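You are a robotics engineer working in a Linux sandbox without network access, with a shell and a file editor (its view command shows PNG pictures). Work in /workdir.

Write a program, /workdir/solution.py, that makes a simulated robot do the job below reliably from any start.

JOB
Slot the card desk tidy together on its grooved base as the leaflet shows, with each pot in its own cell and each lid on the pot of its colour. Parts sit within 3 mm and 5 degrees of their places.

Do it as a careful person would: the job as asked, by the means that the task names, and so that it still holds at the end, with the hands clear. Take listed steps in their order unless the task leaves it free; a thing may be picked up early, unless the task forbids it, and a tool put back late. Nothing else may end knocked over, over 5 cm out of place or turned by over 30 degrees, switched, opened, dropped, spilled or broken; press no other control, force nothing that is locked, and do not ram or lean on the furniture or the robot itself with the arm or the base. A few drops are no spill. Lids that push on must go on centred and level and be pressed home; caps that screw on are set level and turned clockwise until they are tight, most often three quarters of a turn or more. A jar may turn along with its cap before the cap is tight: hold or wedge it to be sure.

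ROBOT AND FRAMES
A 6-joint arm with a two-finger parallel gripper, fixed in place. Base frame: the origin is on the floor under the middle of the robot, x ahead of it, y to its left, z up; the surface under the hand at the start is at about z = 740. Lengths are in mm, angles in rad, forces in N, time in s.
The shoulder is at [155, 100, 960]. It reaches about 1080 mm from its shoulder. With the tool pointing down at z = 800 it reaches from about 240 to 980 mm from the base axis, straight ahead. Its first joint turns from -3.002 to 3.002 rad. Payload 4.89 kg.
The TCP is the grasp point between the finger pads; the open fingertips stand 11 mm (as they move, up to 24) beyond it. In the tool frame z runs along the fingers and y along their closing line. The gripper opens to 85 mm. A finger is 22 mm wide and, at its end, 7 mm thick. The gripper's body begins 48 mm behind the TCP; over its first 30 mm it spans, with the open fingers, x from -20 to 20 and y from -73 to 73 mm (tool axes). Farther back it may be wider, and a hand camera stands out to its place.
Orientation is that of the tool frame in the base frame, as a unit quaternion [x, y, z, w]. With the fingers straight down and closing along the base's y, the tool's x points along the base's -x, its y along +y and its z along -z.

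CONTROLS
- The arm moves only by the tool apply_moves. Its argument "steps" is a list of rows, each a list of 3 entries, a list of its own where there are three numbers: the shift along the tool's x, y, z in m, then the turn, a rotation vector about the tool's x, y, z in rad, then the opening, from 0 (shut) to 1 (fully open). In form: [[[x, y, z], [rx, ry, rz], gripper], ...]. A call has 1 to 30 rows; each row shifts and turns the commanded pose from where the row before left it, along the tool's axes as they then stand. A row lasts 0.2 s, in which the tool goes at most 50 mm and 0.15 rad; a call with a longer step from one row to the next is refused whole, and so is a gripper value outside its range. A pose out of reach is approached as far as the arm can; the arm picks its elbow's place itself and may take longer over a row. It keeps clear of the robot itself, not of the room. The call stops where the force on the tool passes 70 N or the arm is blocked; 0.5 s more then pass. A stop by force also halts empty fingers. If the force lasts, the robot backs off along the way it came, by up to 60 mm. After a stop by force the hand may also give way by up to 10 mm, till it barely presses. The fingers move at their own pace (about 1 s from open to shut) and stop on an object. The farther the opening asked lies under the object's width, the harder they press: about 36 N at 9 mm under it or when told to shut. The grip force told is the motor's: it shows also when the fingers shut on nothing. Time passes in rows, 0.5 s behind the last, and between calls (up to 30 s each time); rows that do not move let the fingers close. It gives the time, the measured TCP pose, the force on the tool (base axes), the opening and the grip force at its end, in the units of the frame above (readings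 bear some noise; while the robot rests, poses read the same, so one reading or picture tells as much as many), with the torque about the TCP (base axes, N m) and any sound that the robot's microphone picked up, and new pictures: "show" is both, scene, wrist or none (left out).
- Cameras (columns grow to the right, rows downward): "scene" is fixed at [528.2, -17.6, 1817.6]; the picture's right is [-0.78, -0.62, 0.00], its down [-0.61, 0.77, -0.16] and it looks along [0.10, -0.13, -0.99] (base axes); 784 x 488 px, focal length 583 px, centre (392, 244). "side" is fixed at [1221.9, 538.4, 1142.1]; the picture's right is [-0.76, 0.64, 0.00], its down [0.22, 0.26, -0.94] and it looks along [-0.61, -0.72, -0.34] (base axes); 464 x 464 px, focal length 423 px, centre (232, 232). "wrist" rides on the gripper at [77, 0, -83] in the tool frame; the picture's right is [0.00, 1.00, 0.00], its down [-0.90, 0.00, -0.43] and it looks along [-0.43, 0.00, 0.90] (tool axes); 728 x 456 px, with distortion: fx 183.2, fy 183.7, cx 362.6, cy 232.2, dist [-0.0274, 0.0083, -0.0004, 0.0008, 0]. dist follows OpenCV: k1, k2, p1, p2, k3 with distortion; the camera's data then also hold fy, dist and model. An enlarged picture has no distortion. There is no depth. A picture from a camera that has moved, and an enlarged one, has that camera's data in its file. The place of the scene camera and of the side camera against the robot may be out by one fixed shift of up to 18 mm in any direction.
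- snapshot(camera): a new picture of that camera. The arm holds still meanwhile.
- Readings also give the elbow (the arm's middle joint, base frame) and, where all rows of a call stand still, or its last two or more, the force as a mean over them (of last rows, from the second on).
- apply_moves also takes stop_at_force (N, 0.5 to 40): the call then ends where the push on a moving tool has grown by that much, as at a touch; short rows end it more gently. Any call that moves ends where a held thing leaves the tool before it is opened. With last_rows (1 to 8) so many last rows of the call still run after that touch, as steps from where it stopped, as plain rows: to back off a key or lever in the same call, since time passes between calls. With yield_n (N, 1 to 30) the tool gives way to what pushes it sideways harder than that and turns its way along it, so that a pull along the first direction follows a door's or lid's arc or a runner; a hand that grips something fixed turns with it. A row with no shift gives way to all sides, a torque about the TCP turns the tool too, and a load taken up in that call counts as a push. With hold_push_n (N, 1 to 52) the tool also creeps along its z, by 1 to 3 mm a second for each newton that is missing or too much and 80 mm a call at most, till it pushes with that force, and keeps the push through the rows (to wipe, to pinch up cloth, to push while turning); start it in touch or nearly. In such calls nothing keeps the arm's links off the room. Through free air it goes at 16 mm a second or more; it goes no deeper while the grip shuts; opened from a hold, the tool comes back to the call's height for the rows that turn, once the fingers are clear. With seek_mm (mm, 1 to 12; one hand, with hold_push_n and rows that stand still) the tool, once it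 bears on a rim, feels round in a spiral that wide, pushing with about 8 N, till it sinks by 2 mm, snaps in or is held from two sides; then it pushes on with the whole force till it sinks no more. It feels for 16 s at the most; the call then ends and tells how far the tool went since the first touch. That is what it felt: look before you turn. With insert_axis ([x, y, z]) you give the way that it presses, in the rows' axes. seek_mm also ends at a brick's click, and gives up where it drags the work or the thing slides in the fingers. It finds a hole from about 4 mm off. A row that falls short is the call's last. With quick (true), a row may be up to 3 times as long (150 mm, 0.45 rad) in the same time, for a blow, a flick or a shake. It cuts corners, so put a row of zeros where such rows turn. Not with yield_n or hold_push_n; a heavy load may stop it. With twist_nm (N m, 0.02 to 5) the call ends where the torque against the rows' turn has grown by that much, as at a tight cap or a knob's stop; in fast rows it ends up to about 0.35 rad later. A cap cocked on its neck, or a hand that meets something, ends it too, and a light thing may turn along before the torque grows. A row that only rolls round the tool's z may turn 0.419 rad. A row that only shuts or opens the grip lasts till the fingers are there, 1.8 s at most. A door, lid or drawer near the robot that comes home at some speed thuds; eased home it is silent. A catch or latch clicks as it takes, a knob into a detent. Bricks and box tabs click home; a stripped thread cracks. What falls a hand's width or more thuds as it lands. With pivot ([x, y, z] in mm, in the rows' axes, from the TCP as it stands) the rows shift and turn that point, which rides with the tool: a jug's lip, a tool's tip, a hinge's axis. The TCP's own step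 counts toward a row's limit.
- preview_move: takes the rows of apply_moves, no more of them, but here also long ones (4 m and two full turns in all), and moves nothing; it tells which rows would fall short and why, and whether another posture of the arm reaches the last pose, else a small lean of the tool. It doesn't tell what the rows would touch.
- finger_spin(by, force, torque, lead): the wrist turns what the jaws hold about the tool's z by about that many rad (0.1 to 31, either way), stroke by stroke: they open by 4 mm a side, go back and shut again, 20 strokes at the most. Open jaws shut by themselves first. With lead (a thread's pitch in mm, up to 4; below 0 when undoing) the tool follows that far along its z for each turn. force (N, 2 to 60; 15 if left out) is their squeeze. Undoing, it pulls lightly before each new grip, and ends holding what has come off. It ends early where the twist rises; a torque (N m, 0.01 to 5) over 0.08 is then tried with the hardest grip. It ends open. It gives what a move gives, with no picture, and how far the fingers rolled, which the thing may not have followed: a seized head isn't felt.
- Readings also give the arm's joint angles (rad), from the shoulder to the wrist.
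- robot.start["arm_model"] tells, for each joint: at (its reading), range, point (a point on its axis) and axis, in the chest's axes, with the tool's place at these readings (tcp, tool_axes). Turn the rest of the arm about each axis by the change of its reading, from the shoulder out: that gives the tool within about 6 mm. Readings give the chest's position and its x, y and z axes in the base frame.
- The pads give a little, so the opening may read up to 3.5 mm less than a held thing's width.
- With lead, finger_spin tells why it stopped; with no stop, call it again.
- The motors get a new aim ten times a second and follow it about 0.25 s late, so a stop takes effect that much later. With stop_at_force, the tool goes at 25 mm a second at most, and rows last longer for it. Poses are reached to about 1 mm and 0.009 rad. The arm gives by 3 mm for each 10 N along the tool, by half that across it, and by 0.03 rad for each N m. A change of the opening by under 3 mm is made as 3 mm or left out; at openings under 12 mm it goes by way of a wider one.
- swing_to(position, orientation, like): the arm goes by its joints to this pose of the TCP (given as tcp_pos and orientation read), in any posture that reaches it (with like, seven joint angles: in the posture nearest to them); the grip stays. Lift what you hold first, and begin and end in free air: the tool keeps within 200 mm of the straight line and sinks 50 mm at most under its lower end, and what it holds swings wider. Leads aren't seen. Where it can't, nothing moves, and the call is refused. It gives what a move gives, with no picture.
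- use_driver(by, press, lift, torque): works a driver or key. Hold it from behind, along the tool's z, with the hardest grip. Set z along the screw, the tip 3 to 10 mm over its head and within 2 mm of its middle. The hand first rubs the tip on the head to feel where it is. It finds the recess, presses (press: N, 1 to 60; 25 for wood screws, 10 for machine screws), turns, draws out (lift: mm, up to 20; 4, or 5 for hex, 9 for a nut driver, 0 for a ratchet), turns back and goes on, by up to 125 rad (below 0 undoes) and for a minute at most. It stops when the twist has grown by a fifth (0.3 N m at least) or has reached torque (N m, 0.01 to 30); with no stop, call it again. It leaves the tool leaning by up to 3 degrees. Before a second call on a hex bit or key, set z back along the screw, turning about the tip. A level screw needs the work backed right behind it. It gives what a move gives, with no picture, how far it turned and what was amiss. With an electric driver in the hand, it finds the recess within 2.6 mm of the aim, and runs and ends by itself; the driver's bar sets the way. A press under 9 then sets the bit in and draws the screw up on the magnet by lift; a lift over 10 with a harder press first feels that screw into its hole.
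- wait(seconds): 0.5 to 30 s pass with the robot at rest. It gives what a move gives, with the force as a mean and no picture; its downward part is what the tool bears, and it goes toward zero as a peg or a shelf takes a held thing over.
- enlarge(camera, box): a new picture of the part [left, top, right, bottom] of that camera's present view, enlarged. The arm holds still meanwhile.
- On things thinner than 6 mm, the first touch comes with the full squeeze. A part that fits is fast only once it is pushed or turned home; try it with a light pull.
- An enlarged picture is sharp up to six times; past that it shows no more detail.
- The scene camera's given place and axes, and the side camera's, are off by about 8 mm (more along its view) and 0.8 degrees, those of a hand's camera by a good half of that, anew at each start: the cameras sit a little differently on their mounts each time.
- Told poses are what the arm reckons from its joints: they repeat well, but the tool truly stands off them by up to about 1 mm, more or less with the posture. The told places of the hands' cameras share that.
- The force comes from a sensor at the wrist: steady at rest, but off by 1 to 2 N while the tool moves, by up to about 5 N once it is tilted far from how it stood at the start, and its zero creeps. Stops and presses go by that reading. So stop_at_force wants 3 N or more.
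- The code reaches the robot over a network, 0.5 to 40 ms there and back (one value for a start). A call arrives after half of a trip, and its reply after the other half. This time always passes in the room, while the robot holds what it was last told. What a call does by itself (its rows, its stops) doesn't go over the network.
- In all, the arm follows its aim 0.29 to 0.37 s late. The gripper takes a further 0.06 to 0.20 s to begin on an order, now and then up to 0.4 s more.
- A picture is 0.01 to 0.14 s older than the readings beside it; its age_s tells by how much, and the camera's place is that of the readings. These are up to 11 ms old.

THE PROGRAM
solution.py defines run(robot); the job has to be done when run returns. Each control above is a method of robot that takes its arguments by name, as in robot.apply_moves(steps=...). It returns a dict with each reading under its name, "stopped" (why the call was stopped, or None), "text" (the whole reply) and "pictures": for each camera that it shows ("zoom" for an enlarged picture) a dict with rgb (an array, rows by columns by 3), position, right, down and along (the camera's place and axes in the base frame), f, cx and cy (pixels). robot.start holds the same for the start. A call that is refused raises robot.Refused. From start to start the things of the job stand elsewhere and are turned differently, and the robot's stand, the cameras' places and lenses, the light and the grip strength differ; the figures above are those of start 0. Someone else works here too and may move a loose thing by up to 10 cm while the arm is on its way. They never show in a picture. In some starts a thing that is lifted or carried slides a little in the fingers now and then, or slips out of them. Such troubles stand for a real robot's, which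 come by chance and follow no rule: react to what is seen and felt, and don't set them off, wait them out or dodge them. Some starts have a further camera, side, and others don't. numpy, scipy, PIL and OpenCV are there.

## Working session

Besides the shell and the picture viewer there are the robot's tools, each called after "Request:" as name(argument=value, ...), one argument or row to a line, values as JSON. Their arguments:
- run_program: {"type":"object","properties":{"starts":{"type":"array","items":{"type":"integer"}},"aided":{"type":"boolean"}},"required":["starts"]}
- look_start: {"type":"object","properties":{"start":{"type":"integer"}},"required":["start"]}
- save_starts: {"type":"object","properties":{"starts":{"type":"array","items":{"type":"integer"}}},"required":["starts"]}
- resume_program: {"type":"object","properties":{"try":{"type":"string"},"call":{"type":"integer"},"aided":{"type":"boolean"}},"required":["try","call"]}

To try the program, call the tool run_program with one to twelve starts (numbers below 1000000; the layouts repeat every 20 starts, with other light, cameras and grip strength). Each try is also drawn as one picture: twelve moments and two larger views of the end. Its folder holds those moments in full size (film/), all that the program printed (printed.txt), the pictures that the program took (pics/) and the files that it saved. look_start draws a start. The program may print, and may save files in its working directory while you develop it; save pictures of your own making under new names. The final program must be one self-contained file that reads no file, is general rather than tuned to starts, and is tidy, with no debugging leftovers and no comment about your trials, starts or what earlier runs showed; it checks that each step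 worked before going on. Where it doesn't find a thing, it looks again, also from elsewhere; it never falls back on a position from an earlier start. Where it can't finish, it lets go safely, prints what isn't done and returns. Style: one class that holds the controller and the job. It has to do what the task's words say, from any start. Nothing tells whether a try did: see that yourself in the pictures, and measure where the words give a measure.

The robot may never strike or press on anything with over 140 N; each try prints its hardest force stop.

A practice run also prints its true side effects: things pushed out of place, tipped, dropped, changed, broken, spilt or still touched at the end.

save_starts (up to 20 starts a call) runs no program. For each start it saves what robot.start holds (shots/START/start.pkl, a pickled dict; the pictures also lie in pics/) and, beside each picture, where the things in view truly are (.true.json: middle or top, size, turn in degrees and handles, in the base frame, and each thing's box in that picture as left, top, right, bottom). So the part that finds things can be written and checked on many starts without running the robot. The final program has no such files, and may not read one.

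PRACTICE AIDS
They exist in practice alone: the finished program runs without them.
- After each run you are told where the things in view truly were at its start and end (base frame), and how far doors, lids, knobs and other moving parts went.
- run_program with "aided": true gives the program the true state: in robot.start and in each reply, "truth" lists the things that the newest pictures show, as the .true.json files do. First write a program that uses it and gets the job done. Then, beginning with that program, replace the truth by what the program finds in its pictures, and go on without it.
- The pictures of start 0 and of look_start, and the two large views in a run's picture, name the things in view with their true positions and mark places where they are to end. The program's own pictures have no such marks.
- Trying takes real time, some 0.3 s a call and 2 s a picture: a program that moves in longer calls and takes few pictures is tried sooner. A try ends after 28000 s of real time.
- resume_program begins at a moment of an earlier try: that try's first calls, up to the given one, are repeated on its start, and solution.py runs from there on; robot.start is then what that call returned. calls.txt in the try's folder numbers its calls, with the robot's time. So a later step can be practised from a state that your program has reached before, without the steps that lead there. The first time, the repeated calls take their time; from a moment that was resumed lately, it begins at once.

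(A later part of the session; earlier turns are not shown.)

```bash
cd /workdir; sed -n 1,420p dev/src/e_job.py
```

```text
from d_pictures import *


# ---------------------------------------------------------------- the job

TABLE = box(3000, 3000, (0, TABLE_Z))
LINK_RADIUS = 55.0
STANDOFF, HOVER, WIDE = 45.0, 25.0, 2000.0
PUSH_RUN, PUSHES = 17.0, (45, 75, 110)
ATTEMPTS = 16


class Setback(Exception):
    """A step did not work."""


class DeskTidy:
    """Controls the robot and builds the desk tidy."""

    def __init__(self, robot):
        self.robot, self.arm = robot, measure_arm(robot.start)
        self.mounts = {"wrist": np.eye(4), "scene": np.eye(4)}
        self.gains = {"wrist": 1.0, "scene": 1.0}
        self.base = self.rack = self.leaflet = self.held = None
        self.board = []
        self.parts = [Record(name=name, form=form, colour=colour, place=place, pose=None, spot=None,
                             sure=False, seated=False, misses=0) for name, form, colour, place in leaflet_steps()]
        self.rng = np.random.default_rng(0)
        self.setbacks = 0
        self.opening = FULL_GAP
        self.read(robot.start)
        self.aside = self.tool

    # ------------------------------------------------------------ moving

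    def read(self, reply):
        self.tool = pose(reply["tcp_pos"], Rotation.from_quat(reply["orientation"]).as_matrix())
        self.gap = reply["finger_gap"]
        self.gripping = reply["grip_force"] > 5

    def move(self, poses, gap=None, **guard):
        """Takes the tool through the poses. Tells whether something stopped it."""
        self.opening = self.opening if gap is None else gap
        steps = [twist(inverse(A) @ B) for A, B in zip([self.tool] + poses, poses)]
        rows = [[(step[:3] / 1000).tolist(), step[3:].tolist(), self.opening / FULL_GAP] for step in steps]
        for first in range(0, len(rows), 30):
            reply = self.robot.apply_moves(steps=rows[first:first + 30], **guard)
            self.read(reply)
            if self.held and (self.gap < 0.4 * self.held.grip.width or not self.gripping):
                self.forget(self.unhand())
                raise Setback("it slipped out of the fingers")
            if reply["stopped"]:
                return True
        return False

    def go(self, goal, stride=30.0):
        if self.move(line(self.tool, goal, stride) + [goal]):
            raise Setback("the arm was stopped on its way")

    def feel(self, goal, force, stride=4.0):
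        """Goes slowly towards goal. Tells whether it met something first."""
        return self.move(line(self.tool, goal, stride), stop_at_force=force)

    def set_gap(self, gap):
        self.move([self.tool], gap)

    def load(self):
        """The boxes of what the hand holds, in the tool's frame."""
        return placed(self.held.pose, [self.held.part.form.bounds]) if self.held else []

    def travel(self, goal, gap=None):
        """Goes up, across above the things on the table, and down to goal."""
        narrow, wide = sorted((self.gap, self.gap if gap is None else gap))
        boxes = hand_boxes(wide) + [box(11, wide / 2 + 7, (fingertip(narrow), -27))] + self.load()
        below, leaflet = [box(3000, 3000, (0, self.ceiling()))] + self.things(), self.leaflet_boxes(15)
        margin = min(10, self.room(np.array([self.tool, goal]), boxes, leaflet).min() - 1)
        for level in range(800, 1300, 10):
            start, end = (raised(T, max(0, level - T[2, 3])) for T in (self.tool, goal))
            way = np.array([start] + swing(self.arm, start, end, 2))
            if self.room(way, boxes, below).min() > 15 and self.room(way, boxes, leaflet).min() > margin:
                break
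        else:
            raise Setback("there is no free way")
        if start[2, 3] > self.tool[2, 3] + 2:
            self.go(start)
        if self.move(swing(self.arm, self.tool, end) + [end], gap) or apart(self.tool, end)[0] > 10:
            raise Setback("the arm did not get to where it was sent")
        if end[2, 3] > goal[2, 3] + 2 and self.feel(goal, 8, 10.0):
            raise Setback("something is in the way")

    def settle(self, point, target, ways, tolerance):
        """Brings a point of the tool to target along the given ways; the arm's aim goes in coarse steps."""
        for attempt in range(8):
            miss = (target - apply(self.tool, point)) @ ways @ ways.T
            if length(miss) < tolerance + 0.05 * attempt:
                break
            self.move([shifted(self.tool, miss)] * 2)

    # ------------------------------------------------------------ what stands where

    def leaflet_boxes(self, margin=0.0):
        if self.leaflet is None:
            return []
        return [(middle, half + margin) for middle, half in placed(self.leaflet, LEAFLET_BOXES)]

    def solids(self, parts):
        return [b for part in parts if part.pose is not None for b in placed(part.pose, part.form.model.boxes)]

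    def things(self, *without, base=True, rack=True):
        """The boxes of all that is known to stand on the table."""
        return (placed(self.base, BASE.boxes) * base + placed(self.rack, RACK.boxes) * rack
                + self.solids(part for part in self.parts if not any(part is other for other in without)))

    def twins(self, part):
        """The other parts of the same colour."""
        return [other for other in self.parts if other.colour == part.colour and other is not part]

    def forget(self, part):
        part.spot, part.pose, part.sure = centre(part), None, False

    def ceiling(self):
        """The height that things may reach unknown to the robot. A lost part may stand on end or on others."""
        return 940 if any(part.spot is not None for part in self.parts) else 840

    def room(self, tools, boxes, obstacles):
        """The room round the hand and the arm at each of the tool poses."""
        links = distances(posture(self.arm, tools).links, obstacles).min((1, 2)) - LINK_RADIUS
        return np.minimum(links, clearance(tools, boxes, obstacles))

    # ------------------------------------------------------------ looking

    def look(self, middle, span, camera="wrist"):
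        """A picture, enlarged to show what lies within span of middle."""
        lens = self.robot.start["pictures"][camera]
        eye = self.tool @ CAMERA if camera == "wrist" else make_view(lens).told
        whole = Record(pose=eye @ self.mounts[camera], f=lens["f"], centre=np.array([lens["cx"], lens["cy"]]))
        size = np.array(lens["rgb"].shape[1::-1])
        share = np.clip(2 * span * lens["f"] / max(apply(inverse(whole.pose), middle)[2], 1) / size[1], 1 / 6, 1)
        corner = np.clip(project(whole, middle) - share * size / 2, 0, (1 - share) * size)
        frame = [int(edge) for edge in (*corner, *(corner + share * size))]
        picture = self.robot.enlarge(camera=camera, box=frame)["pictures"]["zoom"]
        screens = finger_boxes(self.gap) + HOUSING + (CAMERA_BOXES if camera == "scene" else [])
        return make_view(picture, self.mounts[camera], self.gains[camera],
                         placed(self.tool, screens) + self.leaflet_boxes())

    def closeup(self, point):
        """A view past the fingertips of what lies round the point."""
        x, y, z = apply(inverse(self.tool), point)
        return self.look(apply(self.tool, (np.clip(x, 10, 30), y, z)), 65)

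    def visit(self, middle, span, earlier=(), height=0.0, axis=np.zeros(3)):
        """Looks at a spot with the hand's camera: from a free side, unlike the earlier views, best along axis."""
        boxes, tools = hand_boxes(FULL_GAP) + self.load(), []
        level = max(858 + height, self.ceiling() + 18, corners(self.things())[:, 2].max() + 18)
        for yaw, pitch in product(np.radians(np.arange(0, 360, 15)), np.radians((20, 10, 0, -10, -20, -30))):
            tool = downward(yaw=yaw, pitch=pitch)
            tool = raised(tool, level - corners(placed(tool, boxes))[:, 2].min())
            eye = tool @ CAMERA
            tools.append(shifted(tool, middle - eye[:3, 3] - eye[:3, 2] * (middle[2] - eye[2, 3]) / eye[2, 2]))
        tools = np.array(tools)
        eyes, arm = tools @ CAMERA, posture(self.arm, tools)
        cost = 3 * np.abs(tools[:, 2, 0]) + 0.4 * np.abs(arm.roll - posture(self.arm, self.tool[None]).roll)
        cost += self.setbacks * self.rng.uniform(0, 0.5, len(tools)) - 12 * np.abs(eyes[:, :3, 2] @ axis)
        cost += 100 * ~(arm.reached & posture(self.arm, raised(tools, 45)).reached)
        cost += 100 * (self.room(tools, boxes, [TABLE] + self.leaflet_boxes(15)) < 15)
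        others = self.things(*(part for part in self.parts if not part.sure)) + self.leaflet_boxes()
        for offset in product((-15, 15), (-15, 15), [0]):
            cost += 2 * hidden(eyes[:, :3, 3], np.tile(middle + offset, (len(eyes), 1)), others)
        for view in earlier:
            cost += 4 * np.exp(2 * (np.einsum("nij,ij->n", eyes[:, :3, :3], view.pose[:3, :3]) - 3))
        if cost.min() >= 100:
            raise Setback("it is out of the camera's reach")
        self.travel(tools[cost.argmin()], None if self.held else FULL_GAP)
        view = self.look(middle, span)
        view.screens += placed(self.tool, self.load())
        return view

    def survey(self):
        """Finds the base, the rack and the leaflet in the scene camera's picture."""
        picture, home = self.robot.start["pictures"]["scene"], self.tool
        for turn in (0.7, -0.7, 1.2, -1.2, None):
            view = make_view(picture)
            base = scan(view, BASE.marks, cast(view, view.centre, BASE_Z), 600, np.radians(np.arange(0, 360, 3)))
            view.gains = self.gains["scene"] = white_balance(view, base.pose)
            rack, leaflet = find_rack(view, base.pose[:3, 3]), find_leaflet(view, base.pose[:3, 3])
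            if base.support > 0.45 and rack.support > 0.42 and leaflet.support > 0.3:
                self.base, self.rack, self.leaflet, self.aside = base.pose, rack.pose, leaflet.pose, self.tool
                self.board = find_board(view, base.pose[:3, 3])
                return
            if turn is None:
                raise Setback("the base, the rack and the leaflet are not all in sight")
            self.go(raised(self.tool, max(0, 1080 - self.tool[2, 3])))
            self.move(swing(self.arm, self.tool, flat(0, 0, self.tool[2, 3] - home[2, 3], turn) @ home))
            picture = self.robot.snapshot(camera="scene")["pictures"]["scene"]

    def calibrate(self):
        """Finds how the hand's camera sits on its mount, and the base's true pose, from views all round it."""
        views, found, guess = [], [], self.base
        while len(found) < 6:
            if len(views) == 10:
                raise Setback("the base is not seen clearly")
            views.append(self.visit(guess[:3, 3], 100 if found else 150, views, height=40 * (len(views) % 2 == 0)))
            if not found:
                yaws = heading(guess) + np.radians(np.arange(-30, 31, 2))
                guess = max((scan(views[-1], BASE.marks, guess[:3, 3] + UP * dz, 130, yaws) for dz in (-12, 0, 12)),
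                            key=lambda hit: hit.support).pose
            sighting = fit(views[-1:], BASE, guess, (8, 8, 8, 0.02, 0.02, 0.03), climbs=2)
            if sighting.support > 0.55:
                found.append(sighting)
        matches = [sighting.matches[0] for sighting in found]
        guess = flat(*np.median([s.pose[:2, 3] for s in found], axis=0), BASE_Z, heading(found[0].pose))
        sigma = np.array([10, 10, 10, 0.02, 0.02, 0.02, 10, 10, 1, 0.004, 0.004, 0.05] + [0.4] * 3 * len(matches))

        def residuals(x):
            x = x * sigma
            for match, sway in zip(matches, x[12:].reshape(-1, 3)):
                match.view.pose = shifted(nudged(match.view.told, x[:6]), sway)
            return misses(matches, nudged(guess, x[6:12]))

        x = solve(residuals, np.zeros(len(sigma)), (100, 40, 15, 5, 2, 1, 1, 1))
        if np.abs(x[12:]).max() > 4 or np.median(np.abs(residuals(x))) > 0.8:
            raise Setback("the views of the base do not agree")
        base = nudged(guess, (x * sigma)[6:12])
        offset = pose((base[:3, 3] - self.base[:3, 3]) * (1, 1, 0))
        self.mounts["wrist"] = nudged(np.eye(4), (x * sigma)[:6])
        self.gains["wrist"] = np.mean([white_balance(match.view, base) for match in matches], axis=0)
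        self.base = flat(*base[:3, 3], heading(base))
        self.rack, self.leaflet, self.board = offset @ self.rack, offset @ self.leaflet, placed(offset, self.board)
        told = make_view(self.robot.start["pictures"]["scene"]).told
        self.mounts["scene"] = inverse(told) @ offset @ told

    def find_walls(self):
        """Notes which wall stands in which lane, and measures the rack."""
        for part, y in zip(sorted(self.parts[:len(LANES)], key=lambda wall: wall.form is LONG_WALL), LANES):
            part.pose, part.sure = self.rack @ flat(0, y, 0), True
        self.rack = self.follow(self.rack, RACK)

    def riders(self, frame, stand):
        """The parts on the base or the rack, and the poses that they are taken to have on it."""
        back, reach = inverse(frame), stand.boxes[0][1][:2]
        return [(part, part.place if part.seated else back @ part.pose) for part in self.parts
                if part.pose is not None and (np.abs(apply(back, centre(part))[:2]) < reach).all()]

    def track(self, views, frame, stand, *guesses):
        """The pose of the base or the rack: near frame, unless a guess is better. The parts on it go along."""
        riders, level = self.riders(frame, stand), np.array([1, 1, 0.025, 1e-4, 1e-4, 0.007])
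        model = joined([(np.eye(4), stand)] + [(T, part.form.model) for part, T in riders if part.sure])
        others = self.things(*(part for part, _ in riders if part.sure), base=stand is RACK, rack=stand is BASE)
        whole = fit(views, model, frame, level * (2 + 2 * bool(guesses)), others, 1 + bool(guesses))
        for guess in guesses:
            whole = prefer(whole, fit(views, model, guess, level * 3, others, 2), 0.05)
        if whole.asked < 20 and not guesses:
            return frame
        if whole.support < 0.5:
            raise Setback("the base or the rack is not seen where it was")
        others += placed(whole.pose, model.boxes[len(stand.boxes):])
        found = fit(views, stand, whole.pose, level * 0.7, others, 0)
        found = flat(*found.pose[:2, 3], frame[2, 3], heading(found.pose))
        for part, _ in riders:
            part.pose = found @ inverse(frame) @ part.pose
        return found

    def follow(self, frame, stand):
        """Looks whether the base or the rack has been moved, and gives its pose."""
        marks = joined([(np.eye(4), stand.marks)] + [(T, part.form.marks) for part, T in self.riders(frame, stand)
                                                     if part.sure and T[2, 2] > 0.99])
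        views, yaws = [], heading(frame) + np.radians(np.arange(-50, 51, 2))
        for _ in range(4):
            views.append(self.visit(frame[:3, 3], 200, views, height=50))
            with suppress(Setback):
                return self.track(views[-1:], frame, stand, scan(views[-1], marks, frame[:3, 3], 130, yaws).pose)
        raise Setback("the base or the rack is not in sight")

    def follow_stands(self, spot):
        """Looks whether the base or the rack has been moved, if it is near the spot."""
        if length((spot - self.base[:3, 3])[:2]) < 170:
            self.base = self.follow(self.base, BASE)
        if length((spot - self.rack[:3, 3])[:2]) < 170:
            self.rack = self.follow(self.rack, RACK)

    def measure(self, part, views):
        """Refines a part's pose with new views. Tells whether they bear it out."""
        others = self.things(part)
        found = refine(views, part.form, part.pose, others)
        part.sure = found.support > 0.45 and coverage(views, part.form, part.colour, found.pose, others, 1.0) > 0.6
        if part.sure:
            part.pose = found.pose
        return part.sure

    def notice(self, view, colours):
        """Measures the loose pots and lids that stand upright in a view of the hand's camera."""
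        for colour in colours:
            kin = [part for part in self.parts if part.colour == colour]
            loose = [part for part in kin if not part.seated]
            for outline in blobs(view, colour_mask(view, colour), 600, 12000):
                if len(shown(view, cast(view, outline, BASE_Z))) < 0.8 * len(outline):
                    continue
                if any(part.sure and outline_misfit(view, part.form, part.pose, outline) < 2 for part in kin):
                    continue
                options = [(recognise(view, part.form, colour, outline, self.things(*loose)), part) for part in loose]
                found, part = max(options, key=lambda option: option[0].merit, default=(None, None))
                if part and found.merit > 0.6 and found.pose[2, 2] > 0.85 and found.pose[2, 3] < BOARD_Z + 3:
                    if not part.sure or apart(part.pose, found.pose)[0] > 10:
                        part.pose, part.sure = found.pose, True

    def patches(self, part, view, least):
        """The outlines of what has the part's colour in a view and is no other part, and where they lie."""
        known = self.solids(twin for twin in self.twins(part) if twin.sure)
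        outlines = blobs(view, unexplained(view, part.colour, known), least, 15000)
        return [(outline, cast(view, outline.mean(0), BASE_Z + 10)) for outline in outlines]

    def sightings(self, part, view, tried):
        """The two likeliest spots, apart from those tried, where a view shows the part's colour."""
        middle = self.base[:3, 3] if part.spot is None else part.spot

        def doubt(patch):
            outline, spot = patch
            misfit = 0 if part.form.thin else match_outline(view, part.form, outline)[1][0]
            return misfit + length(spot - middle) / 300

        patches = [patch for patch in self.patches(part, view, 300) if all(length(patch[1] - s) > 50 for s in tried)]
        return [spot for _, spot in sorted(patches, key=doubt)[:2]]

    def haunts(self, part, tried):
        """Spots to look at for a part: where it was last, and where its colour shows as the hand tours the table."""
        base = self.base[:3, 3]
        if part.spot is not None:
            yield part.spot
        yield from self.sightings(part, self.look(base, WIDE, "scene"), tried)
        for stop in (1, -1.2, 0, -2):
            with suppress(Setback):
                view = self.visit(base + stop * (self.rack[:3, 3] - base), WIDE, height=120)
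                overview = self.look(base, WIDE, "scene")
                yield from self.sightings(part, overview, tried)
                yield from self.sightings(part, view, tried)

    def search(self, part, spot, guesses):
        """Looks for a part round a spot, from as many sides as it takes."""
        views, spot = [], np.array([*spot[:2], BASE_Z + 10])
        for _ in range(4):
            views.append(self.visit(spot, 130 if self.setbacks else 100, views, height=30 * bool(self.setbacks)))
            self.notice(views[-1], [colour for colour in PAINTS if not self.setbacks or colour != part.colour])
            near = [hint for view in views for _, hint in self.patches(part, view, 200) if length(hint - spot) < 150]
            if part.sure or len(views) == 2 and not near and length(spot - self.base[:3, 3]) > 120:
                return
            if len(views) == 1:
                spot = min(near, key=lambda hint: length(hint - spot), default=spot)
        twins = self.twins(part)
        found = hunt(views, part.form, part.colour, spot, self.solids(twins), self.things(*twins), guesses)
        if found.merit > 0.55:
            part.pose, part.spot = found.pose, None
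            if part.form.kind == "pot" and abs(part.pose[2, 2]) < 0.7:
                with suppress(Setback):
                    views.insert(0, self.visit(centre(part), 90, axis=part.pose[:3, 2]))
            part.pose, part.sure = refine(views, part.form, part.pose, self.things(part)).pose, True

    def locate(self, part):
        """Finds a part that is not known to be where it was."""
        spot = part.spot if part.pose is None else centre(part)
        if spot is not None:
            with suppress(Setback):
                self.follow_stands(spot)
        stances = [np.eye(4)] + WEDGED * (part.form is LID)
        guesses, tried = [self.base @ part.place @ T for T in stances] * bool(self.setbacks), []
        if part.pose is not None:
            guesses.insert(0, part.pose)
            self.forget(part)
        for spot in self.haunts(part, tried):
            tried.append(spot)
            with suppress(Setback):
                self.search(part, spot, guesses)
            if part.sure:
                part.spot = None
                return
        raise Setback("it is not in sight")

    def take_stock(self):
        """Finds the pots and lids, so that the hand can keep clear of them."""
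        for part in self.parts:
            if not part.sure:
                with suppress(Setback):
                    self.locate(part)

    # ------------------------------------------------------------ choosing a hold

    def effort(self, tools, gaps, part):
        """How awkward it is to bring the hand to each of the tool poses and away; infinite where it can't be done."""
        obstacles = self.things(part) + self.board + [TABLE] + self.leaflet_boxes()
        room = np.where(tools[:, 2, 2] < -0.44, 25.0, 0.0)
        for back, up in ((0, 0), (STANDOFF, 0), (STANDOFF, 75), (0, 115), (15, 0), (30, 0), (0, 20), (0, 55)):
            stage = raised(backed(tools, back), up)
            room[~posture(self.arm, stage).reached] = 0
            for gap in np.unique(gaps):
                left = (room > 1) & (gaps == gap)
                room[left] = np.minimum(room[left], self.room(stage[left], hand_boxes(gap), obstacles))
        cost = np.maximum(5 - room, 0) + np.maximum(25 - clearance(tools, HOUSING, self.leaflet_boxes()), 0) / 5
        cost += 2 * (1 + tools[:, 2, 2]) + np.maximum(np.abs(posture(self.arm, tools).roll) - 2.7, 0) * 10
        return np.where(room > 1, cost + self.setbacks * self.rng.uniform(0, 0.7, len(tools)), np.inf)

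    def pickings(self, part, where, grips):
        """For each grip, the cost of taking the part, and no other along with it, from a pose.

        Edges are gripped only where they lie level.
        """
        tools, gaps, widths = where @ column(grips, "pose"), column(grips, "gap"), column(grips, "width")
        cost = self.effort(tools, gaps, part) + column(grips, "cost")
        cost[(column(grips, "deeper") > 0) & (np.abs(tools[:, 2, 1]) > 0.1)] = np.inf
        own, others = placed(where, part.form.model.boxes), self.things(part, base=False, rack=False)
        for gap, up in product(np.unique(gaps), (30, 60, 90)):
            left = np.flatnonzero(np.isfinite(cost) & (gaps == gap))
            cost[left[clearance(raised(backed(tools[left], STANDOFF), up), hand_boxes(gap), own) < 3.5]] = np.inf
        for width in np.unique(widths):
            left = np.flatnonzero(np.isfinite(cost) & (widths == width))
            cost[left[clearance(tools[left], finger_boxes(width), others) < 0]] = np.inf
        return cost

    def placings(self, part, grips):
        """For each of the part's turns and each grip, the cost of seating it."""
        return np.array([self.effort(self.base @ part.place @ turn @ column(grips, "pose"), column(grips, "gap"), part)
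                         for turn in part.form.turns])
```

```bash
cd /workdir; sed -n 420,811p dev/src/e_job.py
```

```text
                         for turn in part.form.turns])

    def resting(self, rest):
        return (self.base if rest.site.on_base else self.rack) @ rest.pose

    def choose_rest(self, part, grip, seating):
        """Where to set down a part that is held by grip so as to get a better hold, and what that costs.

        seating is the cost of seating the part with each of its grips.
        """
        form, others = part.form, self.things(part, base=False, rack=False) + self.leaflet_boxes()
        goals = np.array([self.resting(rest) for rest in form.rests])
        cost = self.effort(goals @ grip.pose, grip.gap, part) + column(form.rests, "cost")
        cost[clearance(goals, [form.bounds], others) < 15] = np.inf
        seating = np.minimum(seating, column(form.grips, "detour"))
        good = np.flatnonzero(seating <= seating.min() + 15)
        grips, best, least = [form.grips[k] for k in good], None, np.inf
        for rank, k in enumerate(np.argsort(cost + self.rng.uniform(0, 2, len(cost)))):
            if least <= cost[k] + rank:
                break
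            total = cost[k] + min((self.pickings(part, goals[k], grips) + seating[good]).min(), 30)
            if total < least:
                best, least = form.rests[k], total
        return best, least

    def choose_grip(self, part):
        """The best grip, if any: one with which the part can be seated, or else set down for a better one."""
        grips = part.form.grips
        taking, seating = self.pickings(part, part.pose, grips), self.placings(part, grips).min(0)
        cost = taking + seating
        for rank, k in enumerate(np.argsort(taking)[:np.isfinite(taking).sum()]):
            if cost.min() < taking[k] + 12 + rank:
                break
            cost[k] = min(cost[k], taking[k] + 6 + self.choose_rest(part, grips[k], seating)[1])
        return grips[cost.argmin()] if np.isfinite(cost.min()) else None

    def lowered(self, tools, part):
        """Poses of the shut hand, each just above the lowest surface where the fingers have room."""
        levels = np.array(sorted(LEVELS))
        tools = np.array([[raised(T, z + 1.5 + fingertip(0) - T[2, 3]) for z in levels] for T in tools])
        room = clearance(tools.reshape(-1, 4, 4), finger_boxes(0), self.things(part) + self.board)
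        free = room.reshape(-1, len(levels)) > 1
        lowest = np.where(free.any(1), free.argmax(1), -1)
        return tools[np.arange(len(tools)), lowest], levels[lowest]

    def crowding(self, part, where):
        """How badly a lying part would be hemmed in, or near the table's front edge, at a pose."""
        points = apply(where, part.form.hull) * (1, 1, 0) + UP * (TABLE_Z + CARD)
        points = np.concatenate([points + t * (points.mean(0) - points) for t in (0, 0.5)])
        room = distances(points, self.things(part) + self.board + self.leaflet_boxes(15)).min(1)
        ahead = -apply(inverse(self.base), points)[:, 1].min()
        return np.maximum(30 - room, 0).mean() + max(ahead - 140, 0) / 3

    def choose_push(self, part):
        """The poses through which the shut hand pushes a lying part to more open ground."""
        (middle, half), options = part.form.bounds, []
        frame, bottom = part.pose @ middle, apply(part.pose, part.form.hull)[:, 2].min()
        loose = self.things(part, base=False, rack=False) + self.leaflet_boxes(15)
        loose += [b for b in placed(self.base, BASE.boxes) + placed(self.rack, RACK.boxes[:1]) + self.board
                  if clearance(frame[None], [(np.eye(4), half)], [b])[0] > 3]
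        for (point, inward, central), slant, distance in product(push_points(frame, half), (0, -0.5, 0.5), PUSHES):
            shift = apply(flat(0, 0, 0, slant), inward) * distance
            way = np.array([pushed(frame, half, point, t * shift) for t in np.linspace(0, 1, 6)])
            room = clearance(way, [(np.eye(4), half)], loose)
            cost = self.crowding(part, way[-1] @ inverse(middle)) + distance / 20 + 6 * abs(slant)
            if room.min() > min(room[0], 3) - 1 and apart(way[0], way[-1])[1] < 0.9:
                options.append((cost + self.rng.uniform(0, 0.3 * self.setbacks), point, inward, shift, central))
        best, least = None, np.inf
        for (cost, point, inward, shift, central), quarter in product(sorted(options, key=lambda o: o[0]), range(4)):
            if cost >= least:
                break
            tool = downward(point - PUSH_RUN * inward, np.arctan2(inward[1], inward[0]) + quarter * np.pi / 2)
            tools, floors = self.lowered([tool] + line(tool, shifted(tool, shift + 8 * inward), 10), part)
            # Pushed off a prop near its middle, the part would drop away under the fingers.
            if floors[0] < (bottom + 2 if central else point[2]) and np.diff(floors).max() <= 0:
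                cost += self.effort(tools, 0.0, part).max() / 2
                best, least = (tools, cost) if cost < least else (best, least)
        if best is None:
            raise Setback("there is no room to push it")
        return best

    # ------------------------------------------------------------ picking up

    def pick(self, part):
        grip = self.choose_grip(part)
        part.sure = False
        if (grip is None or part.misses >= 3) and lies_low(part):
            with suppress(Setback):
                self.push_clear(part)
                grip = None
        if grip is None:
            raise Setback("it offers no hold where it lay")
        part.misses += 1
        self.travel(backed(part.pose @ grip.pose, STANDOFF), grip.gap)
        if not self.measure(part, [self.closeup(centre(part))]):
            raise Setback("it is no longer where it was")
        tool = part.pose @ grip.pose
        if apart(backed(tool, STANDOFF), self.tool)[0] > 8:
            raise Setback("it has shifted")
        part.sure = False
        self.go(backed(tool, STANDOFF - 5))
        try:
            self.grasp(tool, grip)
        except Setback:
            self.set_gap(grip.gap)
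            self.go(backed(self.tool, STANDOFF), 10.0)
            raise
        # The pads square the part up between them.
        askew = twist(inverse(tool) @ self.tool) * (1, 0, 1, 0, 1, grip.round)
        self.held = Record(part=part, grip=grip, pose=inverse(nudged(grip.pose, askew)), tries=0)
        part.pose, part.misses = None, 0
        self.go(raised(self.tool, 15), 5.0)
        self.draw_in()

    def push_clear(self, part):
        """Pushes a part that offers no hold to a better spot, with the shut fingertips close to the ground."""
        part.misses = 0
        tools = self.choose_push(part)
        self.travel(raised(tools[0], STANDOFF), 0.0)
        for here, there in zip(tools, tools[1:]):
            if self.tool[2, 3] > here[2, 3] + 1.5 and self.feel(raised(here, -3.5), 3, 2.0):
                self.go(raised(self.tool, 1.4))
            if self.feel(raised(there, self.tool[2, 3] - there[2, 3]), 4):
                break
        self.go(raised(self.tool, STANDOFF), 10.0)
        part.pose = shifted(part.pose, (self.tool - tools[0])[:3, 3] * (0.5, 0.5, 0))

    def draw_in(self):
        """Takes a part that stood in front of the base up slantwise, so as not to hold it over the table's edge."""
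        ahead = -apply(inverse(self.base), apply(self.tool, self.held.pose[:3, 3]))[1] - 40
        boxes, things = hand_boxes(self.gap) + self.load(), self.things() + self.leaflet_boxes(15)
        for share, sideways, rise in product((1, 0.6) * bool(ahead > 70), (0, 0.6, -0.6), (50, 90)):
            goal = shifted(self.tool, self.base[:3, :3] @ (sideways * share * ahead, share * ahead, rise))
            way = np.array(line(self.tool, goal, 8.0))
            if posture(self.arm, way).reached.all() and self.room(way, boxes, things).min() > 6:
                return self.go(goal, 15.0)

    def grasp(self, tool, grip):
        """Brings the open fingers to the tool pose and shuts them on the part."""
        if self.feel(tool, 6) and apart(self.tool, tool)[0] > 2.5:
            raise Setback("the fingers met something")
        self.settle((0, 0, 0), tool[:3, 3], np.eye(3), 1.0)
        if grip.deeper:
            growth = fingertip(grip.width) - fingertip(grip.gap)
            self.feel(backed(tool, -grip.deeper - growth), 4, 1.0)
            self.go(backed(self.tool, growth + 0.5))
        self.set_gap(grip.squeeze)
        if not (self.gripping and -0.6 * min(grip.width, 6) < self.gap - grip.width < 1.8):
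            raise Setback("the fingers missed it")

    def hold(self):
        """The grip as the part is now taken to sit in the fingers."""
        return replaced(self.held.grip, pose=inverse(self.held.pose))

    def unhand(self):
        """Notes that the held part is on its own from here on."""
        part, part.pose, self.held = self.held.part, self.tool @ self.held.pose, None
        return part

    def release(self):
        gap = self.held.grip.gap
        self.unhand()
        self.set_gap(gap)
        self.go(backed(self.tool, STANDOFF), 10.0)
        self.go(raised(self.tool, 40))

    # ------------------------------------------------------------ putting down

    def check_hold(self, view):
        """Measures how the part sits in the fingers. A pinched wall shows the camera its edge only."""
        held, form = self.held, self.held.part.form
        model, spin = joined([(held.pose, form.model)]), 0.06 if held.grip.round else 0.005
        if form.thin and held.grip.width == CARD:
            found = fit([view], model, self.tool, (0.1, 0.5, 0.1, 0.005, 0.0005, 0.004))
        else:
            found = prefer(fit([view], model, self.tool, (0.4, 0.5, 0.4, 0.005, 0.008, spin)),
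                           fit([view], model, self.tool, (3, 0.6, 3, 0.02, 0.07, spin + 0.03), climbs=2), 0.2)
        held.pose = inverse(self.tool) @ found.pose @ held.pose

    def hover(self, goal, height):
        """Carries the part to above a goal and gives a view of both."""
        self.travel(raised(goal, height + HOVER) @ inverse(self.held.pose))
        view = self.closeup(goal[:3, 3] + UP * (height + HOVER))
        self.check_hold(view)
        view.screens += placed(self.tool @ self.held.pose, self.held.part.form.model.boxes)
        return view

    def socket(self, part, view):
        """The part's place, as the things that it goes into are seen to stand."""
        kinds = {"long wall": (), "short wall": ("long wall",), "pot": ("long wall", "short wall"), "lid": ("pot",)}
        mates = [other for other in self.parts if other.seated and other.form.kind in kinds[part.form.kind]
                 and (part.form is not LID or other.colour == part.colour)]
        back = inverse(part.place)
        model = joined([(back @ other.place, other.form.model) for other in mates] or [(back, BASE)])
        guess = self.base @ part.place
        if part.form is LID:
            guess[:2, 3] = mates[0].pose[:2, 3]
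        found = fit([view], model, guess, (2, 2, 0.5, 0.003, 0.003, 0.02), self.things(*mates, base=bool(mates)))
        if found.asked < 20:
            return guess
        if found.support < 0.4:
            raise Setback("its place is not seen clearly")
        return found.pose

    def tap(self, tool, point, ways, seat):
        """Lowers a point of the held part as far as the tool pose has it, with small side steps till it sinks in."""
        def height():
            return (apply(self.tool, point) - apply(tool, point))[2]

        highest = 0.0
        for step in TAPS if seat.stride.all() else SLIT_TAPS:
            aim = shifted(tool, ways @ (step * seat.stride))
            self.go(raised(aim, height()), 10.0)
            if self.feel(raised(aim, seat.entry + 4), 6, 5.0):
                self.go(raised(self.tool, 4))
            self.settle(point, apply(aim, point), ways * (seat.stride > 0), 0.25 * seat.stride[1])
            self.feel(raised(self.tool, -height() - 5), seat.press, 2.5)
            if height() < max(seat.caught, highest - 0.7 * seat.entry):
                return
            highest = max(highest, height())
            self.go(raised(self.tool, max(14, seat.entry + 6 - height())), 8.0)
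        raise Setback("it does not go in")

    def push_in(self, goal):
        """Lowers a short wall, a pot or a lid straight into its place, and wiggles home what may have caught."""
        tool, form = goal @ inverse(self.held.pose), self.held.part.form
        self.tap(tool, self.held.pose[:3, 3], goal[:3, :2], form.seat)
        if form is LID or self.tool[2, 3] > tool[2, 3] + 2:
            middle, way = self.tool, unit(np.cross(tool[:3, 1], UP))
            for side in (1.5, -1.5, 0):
                self.go(raised(shifted(middle, side * way), self.tool[2, 3] - middle[2, 3] + 2))
                self.feel(raised(self.tool, tool[2, 3] - self.tool[2, 3] - 5), form.seat.press, 2.5)

    def tip_in(self, goal, butt):
        """Sets a wall into a slit with one corner first; with butt, that corner is drawn to the slit's end."""
        tool, across = goal @ inverse(self.held.pose), goal[:3, 1]
        along = np.cross(across, UP)
        along *= np.sign(along @ (apply(tool, (20, 0, 0)) - apply(goal, self.held.part.form.bounds[0][:3, 3]))) or 1
        hull = apply(goal, self.held.part.form.hull * (1, 0, 1))
        corner = hull[(hull @ (along - UP)).argmax()]
        point, inset = apply(inverse(tool), corner), 5.0 * butt
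        tilted = pose(corner - inset * along, np.cross(UP, along) * np.radians(6)) @ pose(-corner) @ tool
        self.tap(tilted, point, np.column_stack([along, across]), SLIT)
        self.go(raised(self.tool, 3))
        if butt:
            self.feel(shifted(self.tool, along * (2.5 + (corner - apply(self.tool, point)) @ along)), 3, 1.0)
        self.go(pose(apply(self.tool, point), tool[:3, :3]) @ pose(-point), 4.0)
        self.feel(raised(self.tool, -8), 6, 2.0)

    def press(self, height):
        """Presses what lies under the hand down to a height with the shut fingertips."""
        above = self.tool
        self.set_gap(0)
        self.feel(raised(above, height - 4 - corners(placed(above, finger_boxes(0)))[:, 2].min()), 12)
        self.go(above)

    def put(self, part, turn):
        """Seats the held part and looks at the result."""
        view = self.hover(self.base @ part.place @ turn, part.form.seat.entry)
        goal = self.socket(part, view) @ turn
        self.held.tries += 1
        if part.form is LONG_WALL:
            self.tip_in(goal, butt=True)
        else:
            self.push_in(goal)
        caught = (self.tool @ self.held.pose)[2, 3] > goal[2, 3] + 3 and part.form is not LID
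        self.release()
        part.pose = goal
        if caught:
            self.press(goal[2, 3] + 2 * part.form.half[2])
        view = self.look(centre(part), 95)
        with suppress(Setback):
            self.base = self.track([view], self.base, BASE)
        part.sure = self.measure(part, [view]) and self.judge(part)
        if not part.sure:
            raise Setback("it is not seen in its place")

    def park(self):
        """Sets the held part down where it can be taken anew."""
        part = self.held.part
        rest = self.choose_rest(part, self.hold(), self.placings(part, part.form.grips).min(0))[0]
        if rest is None:
            raise Setback("there is nowhere to set it down")
        screens = self.hover(self.resting(rest), RAIL_HEIGHT).screens
        view = replaced(self.look(self.resting(rest)[:3, 3], 90), screens=screens)
        if rest.site.on_base:
            self.base = self.track([view], self.base, BASE)
        else:
            self.rack = self.track([view], self.rack, RACK)
        goal = self.resting(rest)
        if rest.site.slotted:
            self.tip_in(goal, butt=False)
        else:
            self.go(raised(goal, HOVER) @ inverse(self.held.pose), 10.0)
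            self.feel(raised(self.tool, -HOVER - RAIL_HEIGHT), 3, 2.5)
        self.release()

    def judge(self, part):
        """Notes and tells whether a measured part is in its place."""
        middle = part.form.bounds[0]
        distance, angle = min((apart(self.base @ part.place @ turn @ middle, part.pose @ middle)
                               for turn in part.form.turns), key=lambda error: error[1])
        part.seated = distance < 2.8 and angle < (0.045 if part.form is LONG_WALL else 0.08)
        return part.seated

    # ------------------------------------------------------------ the whole job

    def persist(self, name, step):
        """Does a step until it works."""
        for self.setbacks in range(ATTEMPTS):
            try:
                return step()
            except (Setback, self.robot.Refused) as trouble:
                print(f"{name}: {trouble}")
        raise Setback(f"gave up on the {name}")

    def install(self, part):
        """Brings a part to its place from wherever it is, with new holds on the way if need be."""
        if self.setbacks and self.held:
            self.check_hold(self.closeup(apply(self.tool, self.held.pose[:3, 3])))
            self.follow_stands(self.tool[:3, 3])
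        if not self.held:
            if self.setbacks % 4 == 3:
                self.review()
                if self.next_part() is not part:
                    return
            if not part.sure:
                self.locate(part)
            if self.judge(part):
                return
            self.pick(part)
        efforts = self.placings(part, [self.hold()])
        if np.isinf(efforts.min()) or self.held.tries >= 2:
            self.park()
            raise Setback("it needs another hold")
        self.put(part, part.form.turns[efforts.argmin()])

    def covered(self, part):
        """Whether pots hide a wall, or its lid hides a pot."""
        if part.form.thin:
            return any(other.seated and other.form.kind == "pot" for other in self.parts)
        return any(twin.seated and twin.form is LID for twin in self.twins(part))

    def review(self):
        """Looks over the tidy from all sides. A part that has left its place is to be seated again."""
        self.base, views = self.follow(self.base, BASE), []
        for _ in range(4):
            views.append(self.visit(apply(self.base, (0, 0, 60)), 95, views, height=50 * bool(self.setbacks)))
        self.base = self.track(views, self.base, BASE)
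        for part in [part for part in self.parts if part.seated and not self.covered(part)]:
            part.seated = part.sure = self.measure(part, views) and self.judge(part)

    def finish(self):
        """Sets down what the hand still holds and takes the hand away."""
        with suppress(Setback, self.robot.Refused):
            if self.held:
                self.park()
        with suppress(Setback, self.robot.Refused):
            if self.held:
                self.feel(raised(self.tool, TABLE_Z - self.tool[2, 3]), 4, 5.0)
                self.release()
        with suppress(Setback, self.robot.Refused):
            if self.base is not None:
                self.travel(self.aside, FULL_GAP)

    def next_part(self):
        return next((part for part in self.parts if not part.seated), None)

    def assemble(self):
        for _ in range(2 * len(self.parts)):
            if part := self.next_part():
                self.persist(part.name, lambda: self.install(part))

    def run(self):
        try:
            self.survey()
            self.persist("base", self.calibrate)
            self.persist("rack", self.find_walls)
            self.setbacks = 0
            self.take_stock()
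            self.assemble()
            self.persist("last look", self.review)
            self.assemble()
        except (Setback, self.robot.Refused) as trouble:
            print(trouble)
        self.finish()
        missing = [part.name for part in self.parts if not part.seated]
        print("Not in place: " + ", ".join(missing) if missing else "The desk tidy is complete.")


def run(robot):
    DeskTidy(robot).run()
```

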